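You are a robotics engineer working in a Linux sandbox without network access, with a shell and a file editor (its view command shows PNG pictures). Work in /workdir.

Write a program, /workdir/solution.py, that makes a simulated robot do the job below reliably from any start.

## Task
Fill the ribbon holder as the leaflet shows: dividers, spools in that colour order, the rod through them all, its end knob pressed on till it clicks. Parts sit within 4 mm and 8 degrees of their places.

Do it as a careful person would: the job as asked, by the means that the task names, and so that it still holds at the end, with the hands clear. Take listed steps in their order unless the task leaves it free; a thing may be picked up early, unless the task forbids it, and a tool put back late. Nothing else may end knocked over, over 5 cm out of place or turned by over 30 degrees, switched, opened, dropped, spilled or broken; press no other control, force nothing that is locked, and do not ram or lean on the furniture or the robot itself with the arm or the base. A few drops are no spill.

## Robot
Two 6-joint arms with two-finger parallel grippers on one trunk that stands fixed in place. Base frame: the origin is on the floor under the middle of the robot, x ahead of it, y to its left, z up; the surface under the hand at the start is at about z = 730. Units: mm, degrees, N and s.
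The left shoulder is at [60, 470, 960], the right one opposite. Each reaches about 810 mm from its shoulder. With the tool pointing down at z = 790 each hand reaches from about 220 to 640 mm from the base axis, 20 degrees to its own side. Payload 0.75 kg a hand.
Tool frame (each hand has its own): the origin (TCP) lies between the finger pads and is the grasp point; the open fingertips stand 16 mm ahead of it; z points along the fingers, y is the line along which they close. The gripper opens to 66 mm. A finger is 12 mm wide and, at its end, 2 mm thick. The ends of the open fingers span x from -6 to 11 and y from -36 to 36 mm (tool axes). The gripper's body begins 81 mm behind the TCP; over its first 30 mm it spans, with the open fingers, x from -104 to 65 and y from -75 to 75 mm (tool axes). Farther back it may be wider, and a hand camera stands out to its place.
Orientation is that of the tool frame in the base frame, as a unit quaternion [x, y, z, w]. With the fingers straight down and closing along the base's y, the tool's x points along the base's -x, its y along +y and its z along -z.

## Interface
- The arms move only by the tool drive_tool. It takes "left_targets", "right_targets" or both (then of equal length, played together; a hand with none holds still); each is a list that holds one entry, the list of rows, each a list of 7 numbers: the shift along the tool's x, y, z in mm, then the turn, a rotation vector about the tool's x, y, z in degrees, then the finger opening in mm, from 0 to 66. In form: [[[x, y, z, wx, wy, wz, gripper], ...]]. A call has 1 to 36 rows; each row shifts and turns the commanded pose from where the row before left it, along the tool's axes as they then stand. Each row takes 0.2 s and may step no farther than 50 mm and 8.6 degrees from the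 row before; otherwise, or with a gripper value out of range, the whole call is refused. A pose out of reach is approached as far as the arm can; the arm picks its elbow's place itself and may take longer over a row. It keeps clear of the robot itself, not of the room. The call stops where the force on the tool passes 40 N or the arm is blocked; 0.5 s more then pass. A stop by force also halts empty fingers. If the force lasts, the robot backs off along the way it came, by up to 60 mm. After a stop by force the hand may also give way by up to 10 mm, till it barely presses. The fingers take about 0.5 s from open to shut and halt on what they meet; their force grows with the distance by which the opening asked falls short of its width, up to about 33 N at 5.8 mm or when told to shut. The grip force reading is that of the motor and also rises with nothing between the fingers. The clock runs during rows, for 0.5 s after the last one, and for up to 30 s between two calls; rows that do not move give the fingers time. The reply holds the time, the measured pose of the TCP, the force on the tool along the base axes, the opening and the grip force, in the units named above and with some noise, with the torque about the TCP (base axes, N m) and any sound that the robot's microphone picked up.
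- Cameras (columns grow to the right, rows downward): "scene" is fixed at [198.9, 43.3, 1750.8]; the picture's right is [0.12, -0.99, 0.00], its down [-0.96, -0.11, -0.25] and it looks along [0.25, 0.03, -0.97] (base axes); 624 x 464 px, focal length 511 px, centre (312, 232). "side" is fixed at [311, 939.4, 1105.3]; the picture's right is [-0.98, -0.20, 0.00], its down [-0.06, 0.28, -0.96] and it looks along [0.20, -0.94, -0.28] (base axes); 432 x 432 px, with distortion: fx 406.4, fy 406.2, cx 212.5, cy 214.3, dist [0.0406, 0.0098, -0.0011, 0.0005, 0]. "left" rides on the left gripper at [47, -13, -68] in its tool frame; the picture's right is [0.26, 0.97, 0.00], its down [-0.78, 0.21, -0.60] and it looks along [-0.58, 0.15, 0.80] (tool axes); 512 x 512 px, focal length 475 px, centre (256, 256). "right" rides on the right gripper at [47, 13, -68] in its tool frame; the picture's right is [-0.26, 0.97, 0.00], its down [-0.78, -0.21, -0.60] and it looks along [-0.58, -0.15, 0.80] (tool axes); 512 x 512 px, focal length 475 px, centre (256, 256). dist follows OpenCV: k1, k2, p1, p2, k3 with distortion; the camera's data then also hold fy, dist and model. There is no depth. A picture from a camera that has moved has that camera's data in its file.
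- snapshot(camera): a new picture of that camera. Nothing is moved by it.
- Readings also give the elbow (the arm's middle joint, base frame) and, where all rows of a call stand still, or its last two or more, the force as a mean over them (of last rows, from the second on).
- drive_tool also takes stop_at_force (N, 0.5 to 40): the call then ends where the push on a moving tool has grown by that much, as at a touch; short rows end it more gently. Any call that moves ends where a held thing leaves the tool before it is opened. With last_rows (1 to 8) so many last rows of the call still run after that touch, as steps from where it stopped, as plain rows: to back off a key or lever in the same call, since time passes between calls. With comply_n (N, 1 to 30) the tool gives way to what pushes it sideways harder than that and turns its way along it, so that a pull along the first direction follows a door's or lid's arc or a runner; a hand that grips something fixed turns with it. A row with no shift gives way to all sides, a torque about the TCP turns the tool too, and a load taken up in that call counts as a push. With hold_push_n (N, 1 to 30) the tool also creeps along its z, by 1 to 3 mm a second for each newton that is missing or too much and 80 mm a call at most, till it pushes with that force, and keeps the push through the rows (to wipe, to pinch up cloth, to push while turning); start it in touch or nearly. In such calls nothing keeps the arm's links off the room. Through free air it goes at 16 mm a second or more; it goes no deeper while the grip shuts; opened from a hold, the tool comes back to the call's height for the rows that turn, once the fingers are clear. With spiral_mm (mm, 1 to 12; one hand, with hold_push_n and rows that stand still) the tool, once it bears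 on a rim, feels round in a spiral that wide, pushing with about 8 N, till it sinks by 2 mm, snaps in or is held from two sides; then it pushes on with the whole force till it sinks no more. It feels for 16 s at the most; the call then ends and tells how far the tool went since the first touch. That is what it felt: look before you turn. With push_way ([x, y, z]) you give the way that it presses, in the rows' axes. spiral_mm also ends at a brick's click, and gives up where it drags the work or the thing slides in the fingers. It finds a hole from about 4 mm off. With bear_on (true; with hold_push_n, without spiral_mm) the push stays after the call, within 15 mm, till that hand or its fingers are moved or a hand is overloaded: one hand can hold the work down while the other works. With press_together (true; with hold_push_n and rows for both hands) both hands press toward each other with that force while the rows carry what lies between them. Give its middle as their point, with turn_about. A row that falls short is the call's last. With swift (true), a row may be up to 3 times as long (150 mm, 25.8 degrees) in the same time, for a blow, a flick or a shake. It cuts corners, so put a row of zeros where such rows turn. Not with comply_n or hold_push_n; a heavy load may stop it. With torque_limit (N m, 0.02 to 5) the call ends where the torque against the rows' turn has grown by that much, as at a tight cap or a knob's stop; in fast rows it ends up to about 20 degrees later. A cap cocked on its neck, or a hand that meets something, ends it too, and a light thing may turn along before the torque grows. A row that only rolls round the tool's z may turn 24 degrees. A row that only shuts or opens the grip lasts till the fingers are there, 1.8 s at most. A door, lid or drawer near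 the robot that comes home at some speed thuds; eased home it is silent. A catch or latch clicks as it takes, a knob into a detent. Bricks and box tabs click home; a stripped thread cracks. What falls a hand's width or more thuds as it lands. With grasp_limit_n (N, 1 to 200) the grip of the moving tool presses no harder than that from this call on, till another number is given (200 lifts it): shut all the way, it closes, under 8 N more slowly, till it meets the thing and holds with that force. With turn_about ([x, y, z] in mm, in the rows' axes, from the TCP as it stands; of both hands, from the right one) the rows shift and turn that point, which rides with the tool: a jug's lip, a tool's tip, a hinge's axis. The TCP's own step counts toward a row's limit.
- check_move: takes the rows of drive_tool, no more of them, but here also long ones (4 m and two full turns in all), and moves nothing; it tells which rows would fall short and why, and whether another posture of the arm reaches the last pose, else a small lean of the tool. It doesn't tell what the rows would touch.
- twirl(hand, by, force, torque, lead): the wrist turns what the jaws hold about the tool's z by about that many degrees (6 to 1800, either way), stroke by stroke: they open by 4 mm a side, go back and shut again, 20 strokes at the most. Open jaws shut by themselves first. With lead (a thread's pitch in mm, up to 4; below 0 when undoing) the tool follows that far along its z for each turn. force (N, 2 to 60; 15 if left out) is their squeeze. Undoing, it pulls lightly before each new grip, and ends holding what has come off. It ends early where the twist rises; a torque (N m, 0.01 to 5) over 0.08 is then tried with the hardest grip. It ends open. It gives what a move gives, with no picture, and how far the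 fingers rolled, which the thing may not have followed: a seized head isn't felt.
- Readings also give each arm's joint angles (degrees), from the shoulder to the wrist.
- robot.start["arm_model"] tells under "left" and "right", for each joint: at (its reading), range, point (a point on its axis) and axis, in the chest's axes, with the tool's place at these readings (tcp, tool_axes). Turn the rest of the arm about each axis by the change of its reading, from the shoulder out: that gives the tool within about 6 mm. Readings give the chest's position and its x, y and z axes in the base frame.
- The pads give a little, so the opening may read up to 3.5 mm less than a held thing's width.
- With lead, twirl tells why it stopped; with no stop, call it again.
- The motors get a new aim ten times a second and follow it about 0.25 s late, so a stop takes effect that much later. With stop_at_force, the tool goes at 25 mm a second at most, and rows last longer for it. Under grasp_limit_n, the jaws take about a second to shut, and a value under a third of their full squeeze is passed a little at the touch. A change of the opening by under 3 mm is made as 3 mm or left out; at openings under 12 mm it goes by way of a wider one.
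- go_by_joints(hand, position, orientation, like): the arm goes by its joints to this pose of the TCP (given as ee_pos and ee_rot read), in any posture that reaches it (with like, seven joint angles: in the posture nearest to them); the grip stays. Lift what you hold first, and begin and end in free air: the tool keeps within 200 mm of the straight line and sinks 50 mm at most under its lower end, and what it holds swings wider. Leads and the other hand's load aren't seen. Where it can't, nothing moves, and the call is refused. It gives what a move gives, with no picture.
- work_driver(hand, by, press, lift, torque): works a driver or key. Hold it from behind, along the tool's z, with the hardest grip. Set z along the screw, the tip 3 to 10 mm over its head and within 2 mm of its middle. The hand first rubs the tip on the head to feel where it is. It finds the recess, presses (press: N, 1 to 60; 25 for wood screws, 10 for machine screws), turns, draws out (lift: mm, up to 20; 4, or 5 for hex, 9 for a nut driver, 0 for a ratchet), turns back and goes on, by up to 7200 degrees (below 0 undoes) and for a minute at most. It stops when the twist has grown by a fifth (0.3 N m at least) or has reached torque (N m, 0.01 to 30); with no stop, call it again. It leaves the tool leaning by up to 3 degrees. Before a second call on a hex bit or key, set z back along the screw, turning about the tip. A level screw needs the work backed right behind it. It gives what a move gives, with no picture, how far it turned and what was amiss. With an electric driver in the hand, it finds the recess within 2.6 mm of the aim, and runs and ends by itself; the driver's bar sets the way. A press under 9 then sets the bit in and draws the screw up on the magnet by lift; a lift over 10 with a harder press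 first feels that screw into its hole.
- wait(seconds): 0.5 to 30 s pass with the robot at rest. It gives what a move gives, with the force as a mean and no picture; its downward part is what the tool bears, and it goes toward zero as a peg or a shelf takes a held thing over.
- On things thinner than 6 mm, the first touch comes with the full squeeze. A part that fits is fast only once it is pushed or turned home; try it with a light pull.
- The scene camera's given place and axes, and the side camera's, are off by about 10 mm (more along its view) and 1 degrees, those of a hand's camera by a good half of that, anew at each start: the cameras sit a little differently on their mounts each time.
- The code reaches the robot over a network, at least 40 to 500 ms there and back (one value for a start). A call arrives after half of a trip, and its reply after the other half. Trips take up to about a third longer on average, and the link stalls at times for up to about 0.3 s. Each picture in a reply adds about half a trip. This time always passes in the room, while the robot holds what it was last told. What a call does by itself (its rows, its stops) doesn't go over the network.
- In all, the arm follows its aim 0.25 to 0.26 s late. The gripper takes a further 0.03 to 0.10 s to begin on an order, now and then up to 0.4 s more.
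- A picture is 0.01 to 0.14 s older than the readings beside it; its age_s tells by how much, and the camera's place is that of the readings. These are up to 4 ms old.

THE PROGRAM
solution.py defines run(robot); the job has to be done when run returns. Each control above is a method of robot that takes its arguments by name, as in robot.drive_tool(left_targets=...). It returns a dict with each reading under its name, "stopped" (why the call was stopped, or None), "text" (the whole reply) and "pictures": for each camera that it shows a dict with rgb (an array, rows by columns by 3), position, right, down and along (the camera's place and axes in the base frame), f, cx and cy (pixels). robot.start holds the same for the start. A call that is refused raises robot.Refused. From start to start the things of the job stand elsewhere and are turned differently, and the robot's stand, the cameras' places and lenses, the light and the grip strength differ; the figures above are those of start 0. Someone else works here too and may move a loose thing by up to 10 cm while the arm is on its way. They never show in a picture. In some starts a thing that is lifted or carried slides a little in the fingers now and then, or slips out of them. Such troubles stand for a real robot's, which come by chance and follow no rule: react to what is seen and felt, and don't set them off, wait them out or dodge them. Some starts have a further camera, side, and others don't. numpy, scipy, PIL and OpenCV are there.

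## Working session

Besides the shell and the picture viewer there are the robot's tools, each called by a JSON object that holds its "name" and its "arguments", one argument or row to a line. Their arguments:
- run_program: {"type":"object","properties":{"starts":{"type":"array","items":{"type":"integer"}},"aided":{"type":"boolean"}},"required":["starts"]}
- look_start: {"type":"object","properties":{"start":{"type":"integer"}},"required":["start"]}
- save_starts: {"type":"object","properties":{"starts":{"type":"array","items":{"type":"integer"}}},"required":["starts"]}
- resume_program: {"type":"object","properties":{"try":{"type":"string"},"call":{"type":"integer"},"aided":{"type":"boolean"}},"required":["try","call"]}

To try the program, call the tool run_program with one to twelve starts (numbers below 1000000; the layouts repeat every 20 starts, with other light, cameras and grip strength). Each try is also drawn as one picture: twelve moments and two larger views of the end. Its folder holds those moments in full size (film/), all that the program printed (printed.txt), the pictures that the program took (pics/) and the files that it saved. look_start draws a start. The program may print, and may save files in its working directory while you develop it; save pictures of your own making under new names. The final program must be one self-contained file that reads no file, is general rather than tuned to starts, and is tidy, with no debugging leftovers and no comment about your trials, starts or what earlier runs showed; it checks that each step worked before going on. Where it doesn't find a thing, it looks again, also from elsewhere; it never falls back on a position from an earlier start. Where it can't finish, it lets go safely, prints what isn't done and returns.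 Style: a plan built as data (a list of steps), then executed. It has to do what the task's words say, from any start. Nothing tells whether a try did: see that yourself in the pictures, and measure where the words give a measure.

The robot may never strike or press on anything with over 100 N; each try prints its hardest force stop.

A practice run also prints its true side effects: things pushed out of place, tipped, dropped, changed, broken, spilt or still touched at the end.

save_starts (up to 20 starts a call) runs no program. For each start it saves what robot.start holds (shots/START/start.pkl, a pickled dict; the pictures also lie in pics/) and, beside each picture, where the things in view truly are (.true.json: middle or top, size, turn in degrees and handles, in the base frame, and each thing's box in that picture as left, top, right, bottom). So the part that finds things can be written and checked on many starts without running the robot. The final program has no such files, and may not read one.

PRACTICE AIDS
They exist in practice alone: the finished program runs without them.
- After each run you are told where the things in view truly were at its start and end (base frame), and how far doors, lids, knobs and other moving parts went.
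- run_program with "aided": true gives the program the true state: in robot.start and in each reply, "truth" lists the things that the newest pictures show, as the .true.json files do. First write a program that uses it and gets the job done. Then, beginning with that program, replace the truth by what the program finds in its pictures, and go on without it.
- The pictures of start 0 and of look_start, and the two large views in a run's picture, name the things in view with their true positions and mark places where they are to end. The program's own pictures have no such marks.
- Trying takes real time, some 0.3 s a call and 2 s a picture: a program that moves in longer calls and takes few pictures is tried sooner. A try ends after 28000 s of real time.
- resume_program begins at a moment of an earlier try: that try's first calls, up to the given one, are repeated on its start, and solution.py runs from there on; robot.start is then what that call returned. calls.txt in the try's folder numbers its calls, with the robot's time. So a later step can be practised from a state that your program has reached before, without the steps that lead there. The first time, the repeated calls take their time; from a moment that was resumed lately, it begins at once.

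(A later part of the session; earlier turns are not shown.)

View /workdir/start0/pics/000_scene.png

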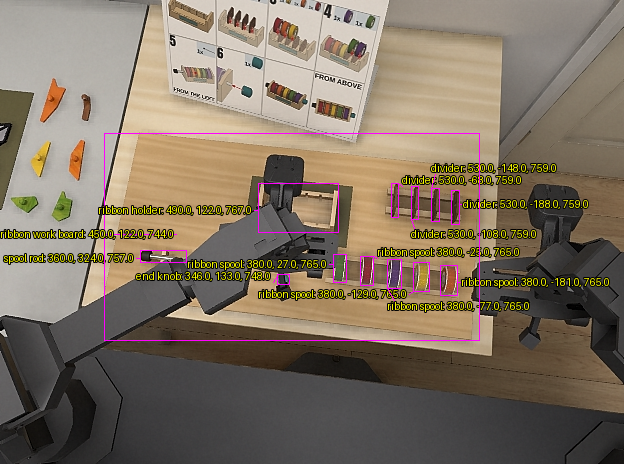

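```bash
cd /workdir; ls runs | tail -30; ls runs/020_start10 | head -30; cat dev/plan2.py; cat dev/dbg.py; cat dev/v.py; tail -60 runs/020_start10/dev.txt | cut -c1-260
```

```text
009_start0
009_start12
010_start0
011_start0
012_start0
012_start12
013_start0
013_start12
013_start23
013_start30
014_start0
014_start12
014_start24
014_start26
015_start0
015_start10
015_start3
015_start4
016_start3
017_start3
018_start3
019_start3
020_start0
020_start1
020_start10
020_start12
020_start14
020_start16
020_start5
020_start6
calls.txt
cp_dividers.pkl
cp_spools.pkl
dev.txt
film
film.png
joints.txt
k204.pkl
k206.pkl
k211.pkl
k213.pkl
k215.pkl
k217.pkl
k219.pkl
k221.pkl
k223.pkl
k225.pkl
k227.pkl
k229.pkl
k231.pkl
k233.pkl
k235.pkl
k237.pkl
k239.pkl
k241.pkl
k243.pkl
k245.pkl
k247.pkl
k249.pkl
k251.pkl
import sys;sys.path.insert(0,'/workdir/dev');from reach import *
KS=shift(0,-76,36)@frame(np.array([[0,0,1],[-1,0,0],[0,-1,0.]]).T,(0,0,0))
for n in range(20):
    T=[t for f in glob.glob('/workdir/shots/%d/pics/*.true.json'%n) for t in json.load(open(f))] if 0 else None
    T=[]
    for f in glob.glob('/workdir/shots/%d/pics/*.true.json'%n):
        d=json.load(open(f));T+=d if isinstance(d,list) else d.get('things',[])
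    h=[t for t in T if t['name']=='ribbon holder'][0]['centre'];k=[t for t in T if t['name']=='end knob']
    if not k: print(n,'no knob');continue
    k=k[0]['centre']
    r=R();r.start=pickle.load(open('/workdir/shots/%d/start.pkl'%n,'rb'));b=Job(r)
    for a in b.arms: a.base=shift(-h[0],-h[1],-739)
    for p,goal in [(d,shift(0,y,8)) for d,y in zip(b.dividers,GROOVES)]+[(s,shift(0,y,34.5)) for s,y in zip(b.spools.values(),BAYS)]+[(b.rod,shift(0,76,35))]: p.pose=goal
    KS=b.holder.pose@b.knob_seat();p=b.knob;p.pose=shift(k[0]-h[0],k[1]-h[1]);out=[];t=time.time()
    for _ in range(3):
        try: (a,l,gr),spot=b.route(p,KS)
        except Trouble as e: out.append(str(e));break
        out.append('%s lean %.0f az %.0f %s'%(a.side[0],np.degrees(np.arccos(-gr[2,2])),heading(l),a.joints_for(p.pose@l@gr).round()))
        if spot is None: break
        p.pose=spot;out.append(str(spot[:2,3]))
    print(n,h[:2],k[0]-h[0],k[1]-h[1],*out,'press',b.right.joints_for(KS@grips(p,True)[0]).round(),'%.1fs'%(time.time()-t))
import sys,os,glob,pickle,json,time
import numpy as np
def lib(*parts):
    g={'__name__':'lib'}
    for f in sorted(glob.glob('/workdir/src/*.py')):
        if not parts or os.path.basename(f)[0] in parts: exec(compile(open(f).read(),f,'exec'),g)
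    return g
import cv2
np.set_printoptions(suppress=True,linewidth=200,precision=2)
def show(fit,up=True,sc=1,label=''):
    p=fit.picture;p.camera=fit.camera
    im=cv2.resize((255*(p.rgb[:,:,::-1]/255)**.75).astype(np.uint8),None,fx=sc,fy=sc,interpolation=cv2.INTER_CUBIC)
    if len(fit.points):
        px=p.project(fit.points);off,w=p.find_edges(px,fit.normals,3)
        for q,a,o in zip(px,w,off):
            cv2.circle(im,tuple(((q+.5)*sc*16-8).astype(int)),14,(255,0,0) if a<.2 else (0,255,0) if abs(o)<1 else (0,0,255),-1,cv2.LINE_AA,4)
    im=im[::-1,::-1].copy() if up else im
    cv2.putText(im,label,(3,14),0,.5,(0,255,255),1);return im
def sheet(ims,cols=3,out='/workdir/tmp/a.png',sc=1):
    H=max(i.shape[0] for i in ims);W=max(i.shape[1] for i in ims)
    ims=[cv2.copyMakeBorder(i,0,H-i.shape[0],0,W-i.shape[1],0) for i in ims]
    cols=min(cols,len(ims))
    while len(ims)%cols: ims.append(np.zeros_like(ims[0]))
    cv2.imwrite(out,cv2.resize(np.vstack([np.hstack(ims[i:i+cols]) for i in range(0,len(ims),cols)]),None,fx=sc,fy=sc,interpolation=cv2.INTER_AREA))
COL=[(255,0,0),(0,140,255),(0,170,0),(0,0,255),(200,0,200),(60,60,60),(200,200,0),(0,200,200)]
def plot(ys,title='',x=None,W=700,H=330,names=None,lim=None,lines=True):
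    ys=np.array(ys,float);ys=ys[:,None] if ys.ndim==1 else ys
    x=np.arange(len(ys)) if x is None else np.array(x,float)
    im=np.full((H,W,3),255,np.uint8);lo,hi=lim or (np.nanmin(ys),np.nanmax(ys));hi+=1e-6
    X=lambda v:int(45+(W-55)*(v-x.min())/(np.ptp(x)+1e-9));Y=lambda v:int(H-18-(H-42)*(v-lo)/(hi-lo))
    st=[s for s in(.01,.02,.05,.1,.2,.5,1,2,5,10,20,50,100,1000) if (hi-lo)/s<10][0]
    for v in np.arange(np.ceil(lo/st)*st,hi,st): cv2.line(im,(45,Y(v)),(W,Y(v)),(215,215,215));cv2.putText(im,'%.2f'%v,(0,Y(v)+4),0,.4,(0,0,0))
    for v in np.linspace(x.min(),x.max(),6): cv2.putText(im,'%.1f'%v,(X(v)-15,H-3),0,.4,(0,0,0))
    for j in range(ys.shape[1]):
        p=[(X(a),Y(b)) for a,b in zip(x,ys[:,j]) if np.isfinite(b)]
        if lines: cv2.polylines(im,[np.array(p)],False,COL[j%8],1,cv2.LINE_AA)
        for q in p: cv2.circle(im,q,2,COL[j%8],-1)
        cv2.putText(im,(names or [str(k+1) for k in range(9)])[j],(W-330+45*j,14),0,.5,COL[j%8],2)
    cv2.putText(im,title,(50,14),0,.5,(0,0,0),1);return im
import sys,glob,cv2,numpy as np,re
# v.py run cols scale [first last | list]
sys.path.insert(0,'/workdir/dev');from dbg import sheet
fs=sorted(glob.glob('/workdir/runs/'+sys.argv[1]+'/v*.jpg'),key=lambda f:int(re.findall(r'v(\d+)',f)[-1]));n=[int(re.findall(r'v(\d+)',f)[-1]) for f in fs]
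sel=[]
for a in sys.argv[4:] or ['0-9999']:
    lo,hi=(a.split('-')*2)[:2];sel+=[f for f,k in zip(fs,n) if int(lo)<=k<=int(hi)]
sheet([cv2.imread(f) for f in sel],int(sys.argv[2]),sc=float(sys.argv[3]))
[c245 t404]   look l n562 sup0.88 dtool [-0.4  0.8 -0.3  0.   0.  -0.1] board:113/0.97 holder:29/0.90 red:116/0.94 orange:87/0.76 yellow:59/0.86 green:83/0.78 purple:75/0.90 HELD 102/0.52 [0. 0. 0. 0. 0. 0.]
[c245 t404]   FEED 43.4 [0. 0.] [ 0.3 43.4  1.2 -0.1 -0.1 -0.1] tip [  -0.  -122.6    1.4] [-5.6  4.3  1.5] holder [ 1.2 -2.1 -0.7] hold [-0.6 -0.2 -0.1 -0.2  0.3 -0.5]
[c247 t406]   look l n593 sup0.89 dtool [-0.5  0.7  0.1  0.  -0.  -0. ] board:132/0.98 holder:28/0.93 red:114/0.91 orange:93/0.76 yellow:62/0.89 green:88/0.83 purple:76/0.91 HELD 102/0.52 [0. 0. 0. 0. 0. 0.]
[c247 t406]   FEED 34.4 [0. 0.] [-0.8 35.4  0.7 -0.  -0.1 -0.1] tip [  -1.  -130.6    0.7] [-5.5  4.2  2.6] holder [ 1.1 -1.9 -0.7] hold [-0.6 -0.2 -0.1 -0.2  0.3 -0.5]
[c249 t409]   look l n594 sup0.92 dtool [-0.6  0.9 -0.3  0.   0.1 -0.1] board:138/0.98 holder:31/0.94 red:113/0.92 orange:89/0.92 yellow:63/0.84 green:87/0.85 purple:73/0.92 HELD 102/0.46 [0. 0. 0. 0. 0. 0.]
[c249 t409]   FEED 26.4 [0. 0.] [ 0.7 27.4  0.7 -0.1 -0.1 -0.1] tip [   0.5 -138.6    1. ] [-6.2  5.5  2.5] holder [ 1.2 -1.6 -0.7] hold [-0.6 -0.2 -0.1 -0.2  0.3 -0.5]
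[c251 t411]   look l n608 sup0.88 dtool [-0.5  0.9 -0.1 -0.1  0.  -0.1] board:136/0.98 holder:48/0.85 red:105/0.92 orange:92/0.71 yellow:63/0.84 green:89/0.80 purple:75/0.96 HELD 102/0.41 [0. 0. 0. 0. 0. 0.]
[c251 t411]   FEED 18.4 [0. 0.] [ 0.9 19.7  1.  -0.1 -0.  -0.1] tip [   0.5 -146.3    1.3] [-5.7  5.6  2.4] holder [ 1.1 -1.3 -0.7] hold [-0.6 -0.2 -0.1 -0.2  0.3 -0.5]
[c253 t413]   look l n607 sup0.86 dtool [-0.4  1.  -0.3  0.   0.  -0.1] board:115/0.96 holder:72/0.82 red:104/0.95 orange:90/0.73 yellow:63/0.84 green:88/0.81 purple:75/0.88 HELD 103/0.28 [0. 0. 0. 0. 0. 0.]
[c253 t413]   FEED 10.7 [0. 0.] [ 0.7 12.1  1.  -0.2  0.  -0.1] tip [   0.5 -153.9    1.6] [-6.   5.8  3. ] holder [ 1.3 -1.  -0.8] hold [-0.6 -0.2 -0.1 -0.2  0.3 -0.5]
[c255 t416]   look l n608 sup0.80 dtool [-0.4  0.5 -0.3 -0.   0.  -0.1] board:89/0.85 holder:96/0.86 red:91/0.75 orange:84/0.65 yellow:69/0.83 green:98/0.78 purple:81/0.86 HELD 106/0.40 [0. 0. 0. 0. 0. 0.]
[c255 t416]   FEED 3.1 [0. 0.] [ 0.1  3.4  1.1 -0.2  0.1 -0.2] tip [  -0.4 -162.6    1.5] [-6.3  6.   1.4] holder [ 1.5 -0.8 -0.8] hold [-0.6 -0.2 -0.1 -0.2  0.3 -0.5]
[c257 t418]   look l n602 sup0.80 dtool [-0.7  0.5 -0.4  0.  -0.1 -0.1] board:81/0.94 holder:95/0.85 red:93/0.77 orange:85/0.60 yellow:66/0.74 green:100/0.76 purple:77/0.92 HELD 106/0.41 [0. 0. 0. 0. 0. 0.]
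[c257 t418]   FEED -1.0 [0. 0.] [ 0.7  3.4  1.1 -0.1  0.1  0.1] tip [   0.9 -162.6    1.4] [-6.6  6.6  2.8] holder [ 2.1 -2.3 -1. ] hold [-0.6 -0.2 -0.1 -0.2  0.3 -0.5]
[c260 t421]   look l n601 sup0.78 dtool [-0.4  0.6 -0.2  0.   0.  -0.1] board:78/0.92 holder:95/0.84 red:91/0.88 orange:90/0.60 yellow:63/0.67 green:97/0.70 purple:80/0.82 HELD 103/0.40 [0. 0. 0. 0. 0. 0.]
[c260 t421]   FEED -1.0 [-0.1 -0.1] [ 0.7  3.4  1.2  0.  -0.1  0.1] tip [   1.  -162.6    1.1] [-7.3  8.5  4.7] holder [ 2.8 -3.8 -1.2] hold [-0.6 -0.2 -0.1 -0.2  0.3 -0.5]
[c263 t425]   look l n599 sup0.76 dtool [-0.3  0.4 -0.3 -0.1 -0.  -0. ] board:74/0.95 holder:95/0.85 red:93/0.74 orange:96/0.58 yellow:63/0.63 green:92/0.70 purple:78/0.86 HELD 103/0.41 [0. 0. 0. 0. 0. 0.]
[c263 t425]   FEED -1.0 [0.3 0. ] [ 0.7  3.3  1.2  0.  -0.   0.2] tip [   1.3 -162.7    1. ] [-7.6  7.7  2.2] holder [ 3.7 -5.6 -1.4] hold [-0.6 -0.2 -0.1 -0.2  0.3 -0.5]
[c266 t428]   look l n569 sup0.76 dtool [-0.4  0.8 -0.2 -0.   0.1 -0.1] board:64/0.92 holder:94/0.86 red:86/0.70 orange:98/0.66 yellow:58/0.57 green:84/0.76 purple:80/0.89 HELD 107/0.40 [0. 0. 0. 0. 0. 0.]
[c266 t428]   FEED -1.0 [-0.4  0.3] [ 0.2  3.3  1.2 -0.3 -0.   0.2] tip [   0.8 -162.7    2. ] [-7.5  7.7  4.4] holder [ 4.6 -7.4 -1.6] hold [-0.6 -0.2 -0.1 -0.2  0.3 -0.5]
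[c269 t432]   look l n576 sup0.73 dtool [-0.4  0.5 -0.  -0.   0.1  0.1] board:62/0.94 holder:96/0.85 d4:11/0.73 red:87/0.62 orange:98/0.60 yellow:63/0.57 green:82/0.76 purple:77/0.77 HELD 107/0.43 [0. 0. 0. 0. 0. 0.]
[c269 t432]   FEED -1.0 [ 0.1 -0.7] [ 0.8  3.4  1.2  0.3 -0.   0.1] tip [   1.  -162.6    0.4] [-7.5  8.   2.4] holder [ 5.1 -8.9 -1.4] hold [-0.6 -0.2 -0.1 -0.2  0.3 -0.5]
[c272 t435]   look l n560 sup0.76 dtool [-0.7  0.6 -0.2  0.  -0.1 -0. ] board:55/0.93 holder:95/0.89 red:87/0.62 orange:100/0.70 yellow:55/0.56 green:82/0.72 purple:80/0.91 HELD 103/0.37 [0. 0. 0. 0. 0. 0.]
[c272 t435]   FEED -1.0 [0.5 0.7] [ 0.7  3.2  1.2 -0.  -0.1  0.1] tip [   0.9 -162.8    1.2] [-7.2  7.2  2.2] holder [  5.7 -10.   -1.5] hold [-0.6 -0.2 -0.1 -0.2  0.3 -0.5]
[c275 t439]   look l n545 sup0.74 dtool [-0.5  0.8 -0.4 -0.  -0.1 -0. ] board:53/0.92 holder:94/0.93 red:84/0.65 orange:95/0.63 yellow:55/0.53 green:79/0.65 purple:80/0.89 HELD 106/0.36 [0. 0. 0. 0. 0. 0.]
[c275 t439]   FEED -1.0 [-1.  -0.3] [ 0.7  3.1  1.   0.  -0.2  0.2] tip [   1.2 -162.9    0.9] [-8.   8.1  2.7] holder [  5.9 -10.5  -1.8] hold [-0.6 -0.2 -0.1 -0.2  0.3 -0.5]
[c278 t442]   look l n550 sup0.73 dtool [-0.6  0.7 -0.4  0.  -0.  -0.1] board:56/0.91 holder:94/0.91 red:87/0.66 orange:92/0.60 yellow:56/0.54 green:77/0.58 purple:82/0.85 HELD 102/0.35 [0. 0. 0. 0. 0. 0.]
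[c278 t442]   FEED -1.0 [ 1.1 -0.6] [0.1 3.2 1.  0.3 0.  0.4] tip [   1.2 -162.8    0.2] [-7.3  7.4  1.8] holder [  5.9 -11.3  -1.8] hold [-0.6 -0.2 -0.1 -0.2  0.3 -0.5]
[c281 t446]   look l n549 sup0.76 dtool [-0.6  0.8  0.   0.  -0.1 -0. ] board:55/0.94 holder:95/0.91 red:85/0.69 orange:90/0.64 yellow:55/0.53 green:78/0.73 purple:82/0.83 HELD 106/0.43 [0. 0. 0. 0. 0. 0.]
[c281 t446]   FEED -1.0 [-0.5  1.3] [ 0.7  3.2  1.2 -0.3  0.   0.2] tip [   1.2 -162.8    2.1] [-7.3  8.8  3.3] holder [  6.3 -12.3  -2. ] hold [-0.6 -0.2 -0.1 -0.2  0.3 -0.5]
[c284 t449]   look l n557 sup0.75 dtool [-0.8  0.8 -0.1  0.  -0.  -0.1] board:57/0.93 holder:94/0.89 red:89/0.66 orange:92/0.62 yellow:57/0.54 green:76/0.70 purple:82/0.89 HELD 104/0.41 [0. 0. 0. 0. 0. 0.]
[c284 t449]   FEED -1.0 [-0.6 -1.4] [ 0.4  3.2  1.   0.4 -0.2  0.3] tip [   1.3 -162.8   -0. ] [-8.3  8.1  3.8] holder [  6.8 -13.   -2.3] hold [-0.6 -0.2 -0.1 -0.2  0.3 -0.5]
[c287 t453]   look l n544 sup0.75 dtool [-0.6  0.9 -0.3 -0.   0.1 -0.1] board:52/0.95 holder:94/0.87 red:86/0.59 orange:90/0.65 yellow:55/0.60 green:76/0.72 purple:81/0.88 HELD 102/0.39 [0. 0. 0. 0. 0. 0.]
[c287 t453]   FEED -1.0 [1.6 0.7] [ 0.2  3.2  1.  -0.1 -0.   0.3] tip [   1.2 -162.8    1.4] [-8.1  8.4  3.4] holder [  7.5 -14.1  -2.2] hold [-0.6 -0.2 -0.1 -0.2  0.3 -0.5]
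[c290 t456]   look l n555 sup0.76 dtool [-0.3  0.6 -0.2  0.1  0.1 -0. ] board:59/0.93 holder:95/0.89 red:85/0.66 orange:88/0.67 yellow:55/0.56 green:77/0.68 purple:86/0.88 HELD 104/0.38 [0. 0. 0. 0. 0. 0.]
[c290 t456]   FEED -1.0 [-1.8  0.6] [ 0.7  3.2  1.1 -0.1  0.1  0. ] tip [   0.9 -162.8    1.5] [-7.2  8.4  1.6] holder [  7.8 -15.2  -2.7] hold [-0.6 -0.2 -0.1 -0.2  0.3 -0.5]
[c293 t460]   look l n570 sup0.74 dtool [-0.5  0.9 -0.3  0.   0.  -0.1] board:59/0.93 holder:96/0.89 d4:13/0.77 red:90/0.63 orange:93/0.63 yellow:57/0.61 green:77/0.69 purple:85/0.81 HELD 108/0.41 [0. 0. 0. 0. 0. 0.]
[c293 t460]   FEED -1.0 [ 1.  -1.8] [ 0.1  3.2  0.9  0.5 -0.1  0.4] tip [   1.3 -162.8   -0.7] [-7.4  8.4  2.9] holder [  8.  -16.1  -2.7] hold [-0.6 -0.2 -0.1 -0.2  0.3 -0.5]
[c296 t464]   look l n536 sup0.76 dtool [-0.3  0.6 -0.3  0.  -0.  -0. ] board:56/0.91 holder:95/0.89 d4:11/0.91 red:84/0.62 orange:84/0.70 yellow:52/0.58 green:77/0.70 purple:77/0.90 HELD 107/0.39 [0. 0. 0. 0. 0. 0.]
[c296 t464]   FEED -1.0 [0.5 2.2] [ 0.6  3.2  1.1 -0.7 -0.3  0.2] tip [   1.2 -162.8    3.2] [-7.7  7.9  2.6] holder [  8.4 -16.9  -2.8] hold [-0.6 -0.2 -0.1 -0.2  0.3 -0.5]
[c299 t467]   look l n572 sup0.72 dtool [-0.6  0.7 -0.2 -0.1 -0.1 -0.1] board:62/0.92 holder:95/0.86 d4:12/0.75 red:88/0.61 orange:93/0.59 yellow:57/0.53 green:77/0.65 purple:88/0.86 HELD 107/0.35 [0. 0. 0. 0. 0. 0.]
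[c299 t467]   FEED -1.0 [-2.  -1.4] [ 0.7  3.2  1.1  0.3 -0.  -0. ] tip [   0.6 -162.8    0.1] [-8.3  8.5  3.1] holder [  8.5 -17.5  -3.1] hold [-0.6 -0.2 -0.1 -0.2  0.3 -0.5]
[c302 t471]   look l n551 sup0.72 dtool [-0.5  1.1 -0.3  0.   0.  -0. ] board:58/0.86 holder:95/0.87 red:86/0.62 orange:91/0.58 yellow:53/0.55 green:73/0.66 purple:91/0.84 HELD 104/0.40 [0. 0. 0. 0. 0. 0.]
[c302 t471]   FEED -1.0 [ 2.6 -0.3] [0.5 3.3 1.  0.1 0.  0.3] tip [   1.5 -162.7    0.8] [-6.9  6.2  2.1] holder [  9.3 -19.1  -2.8] hold [-0.6 -0.2 -0.1 -0.2  0.3 -0.5]
[c305 t474]   look l n543 sup0.72 dtool [-0.1  1.3 -0.  -0.   0.1 -0.1] board:59/0.88 holder:94/0.81 red:82/0.68 orange:92/0.62 yellow:52/0.62 green:68/0.68 purple:91/0.77 HELD 107/0.40 [0. 0. 0. 0. 0. 0.]
[c305 t474]   FEED -1.0 [-1.8  2.1] [ 0.9  3.6  1.4 -0.9  0.1  0. ] tip [   0.9 -162.4    4. ] [-7.   6.9  2.7] holder [  9.7 -20.4  -3.3] hold [-0.6 -0.2 -0.1 -0.2  0.3 -0.5]
[c308 t478]   look l n563 sup0.72 dtool [-0.   0.8 -0.1  0.   0.  -0.1] board:65/0.90 holder:93/0.86 red:86/0.64 orange:95/0.57 yellow:54/0.61 green:67/0.70 purple:93/0.77 HELD 103/0.34 [0. 0. 0. 0. 0. 0.]
[c308 t478]   FEED -1.0 [-0.1 -3. ] [ 0.1  3.3  1.5  0.9 -0.1  0.3] tip [   1.1 -162.6   -1.1] [-8.4  8.   2.4] holder [ 10.3 -20.8  -3.7] hold [-0.6 -0.2 -0.1 -0.2  0.3 -0.5]
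[c311 t482]   look l n536 sup0.74 dtool [-0.5  0.5 -0.3 -0.   0.1  0. ] board:57/0.83 holder:96/0.82 red:89/0.79 orange:95/0.64 yellow:45/0.64 green:61/0.64 purple:89/0.78 HELD 105/0.41 [0. 0. 0. 0. 0. 0.]
[c311 t482]   FEED -1.0 [2.2 2.2] [ 0.9  3.5  1.2 -0.7  0.1 -0.1] tip [   0.8 -162.5    3.2] [-8.6  8.2  3.1] holder [ 11.9 -23.5  -3. ] hold [-0.6 -0.2 -0.1 -0.2  0.3 -0.5]
[c314 t486]   look l n552 sup0.74 dtool [-0.5  1.2 -0.4  0.1 -0.2 -0. ] board:65/0.89 holder:96/0.83 red:88/0.65 orange:92/0.64 yellow:48/0.71 green:63/0.67 purple:90/0.82 HELD 108/0.43 [0. 0. 0. 0. 0. 0.]
[c314 t486]   FEED -1.0 [-3.3 -0.2] [ 0.8  3.3  1.3  0.  -0.  -0. ] tip [   0.6 -162.7    1.2] [-7.5  7.9  2.7] holder [ 12.1 -24.3  -3.9] hold [-0.6 -0.2 -0.1 -0.2  0.3 -0.5]
[c317 t490]   look l n549 sup0.72 dtool [-0.7  1.2 -0.6 -0.   0.1 -0.1] board:64/0.89 holder:95/0.83 red:89/0.69 orange:95/0.58 yellow:45/0.69 green:63/0.60 purple:90/0.78 HELD 105/0.34 [0. 0. 0. 0. 0. 0.]
[c317 t490]   FEED -1.0 [ 2.7 -2.2] [ 0.1  3.4  1.1  0.7 -0.1  0.4] tip [   1.2 -162.6   -0.9] [-9.   7.3  2.3] holder [ 12.4 -25.2  -3.6] hold [-0.6 -0.2 -0.1 -0.2  0.3 -0.5]
[c320 t494]   look l n513 sup0.71 dtool [-0.4  1.  -0.2  0.1 -0.  -0.1] board:59/0.85 holder:96/0.84 red:85/0.64 orange:86/0.73 yellow:39/0.64 green:58/0.50 purple:87/0.67 HELD 107/0.37 [0. 0. 0. 0. 0. 0.]
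[c320 t494]   FEED -1.0 [-0.5  3.6] [ 0.8  3.5  1.4 -1.1 -0.1  0.1] tip [   1.2 -162.5    4.6] [-8.7  7.5  2.6] holder [ 12.7 -25.9  -3.9] hold [-0.6 -0.2 -0.1 -0.2  0.3 -0.5]
[c323 t498]   look l n563 sup0.75 dtool [-0.4  0.3 -0.4  0.1 -0.3 -0. ] board:72/0.94 holder:93/0.82 red:91/0.77 orange:96/0.67 yellow:45/0.62 green:65/0.71 purple:91/0.70 HELD 106/0.38 [0. 0. 0. 0. 0. 0.]
[c323 t498]   FEED -1.0 [-2.2 -3.1] [ 0.6  3.1  1.7  1.2 -0.1  0.1] tip [   1.  -162.8   -1.7] [-8.4  9.2  1.9] holder [ 13.3 -27.   -4.6] hold [-0.6 -0.2 -0.1 -0.2  0.3 -0.5]
[c326 t502]   look l n511 sup0.70 dtool [-0.5  1.6 -0.1 -0.1  0.   0. ] board:63/0.87 holder:95/0.80 red:84/0.62 orange:87/0.59 yellow:38/0.74 green:55/0.56 purple:85/0.74 HELD 107/0.39 [0. 0. 0. 0. 0. 0.]
[c326 t502]   FEED -1.0 [3.9 0.9] [ 0.5  3.3  1.6 -0.2 -0.1  0.8] tip [   2.7 -162.7    2.2] [-9.3  9.1  2.6] holder [ 13.9 -28.9  -4.3] hold [-0.6 -0.2 -0.1 -0.2  0.3 -0.5]
```

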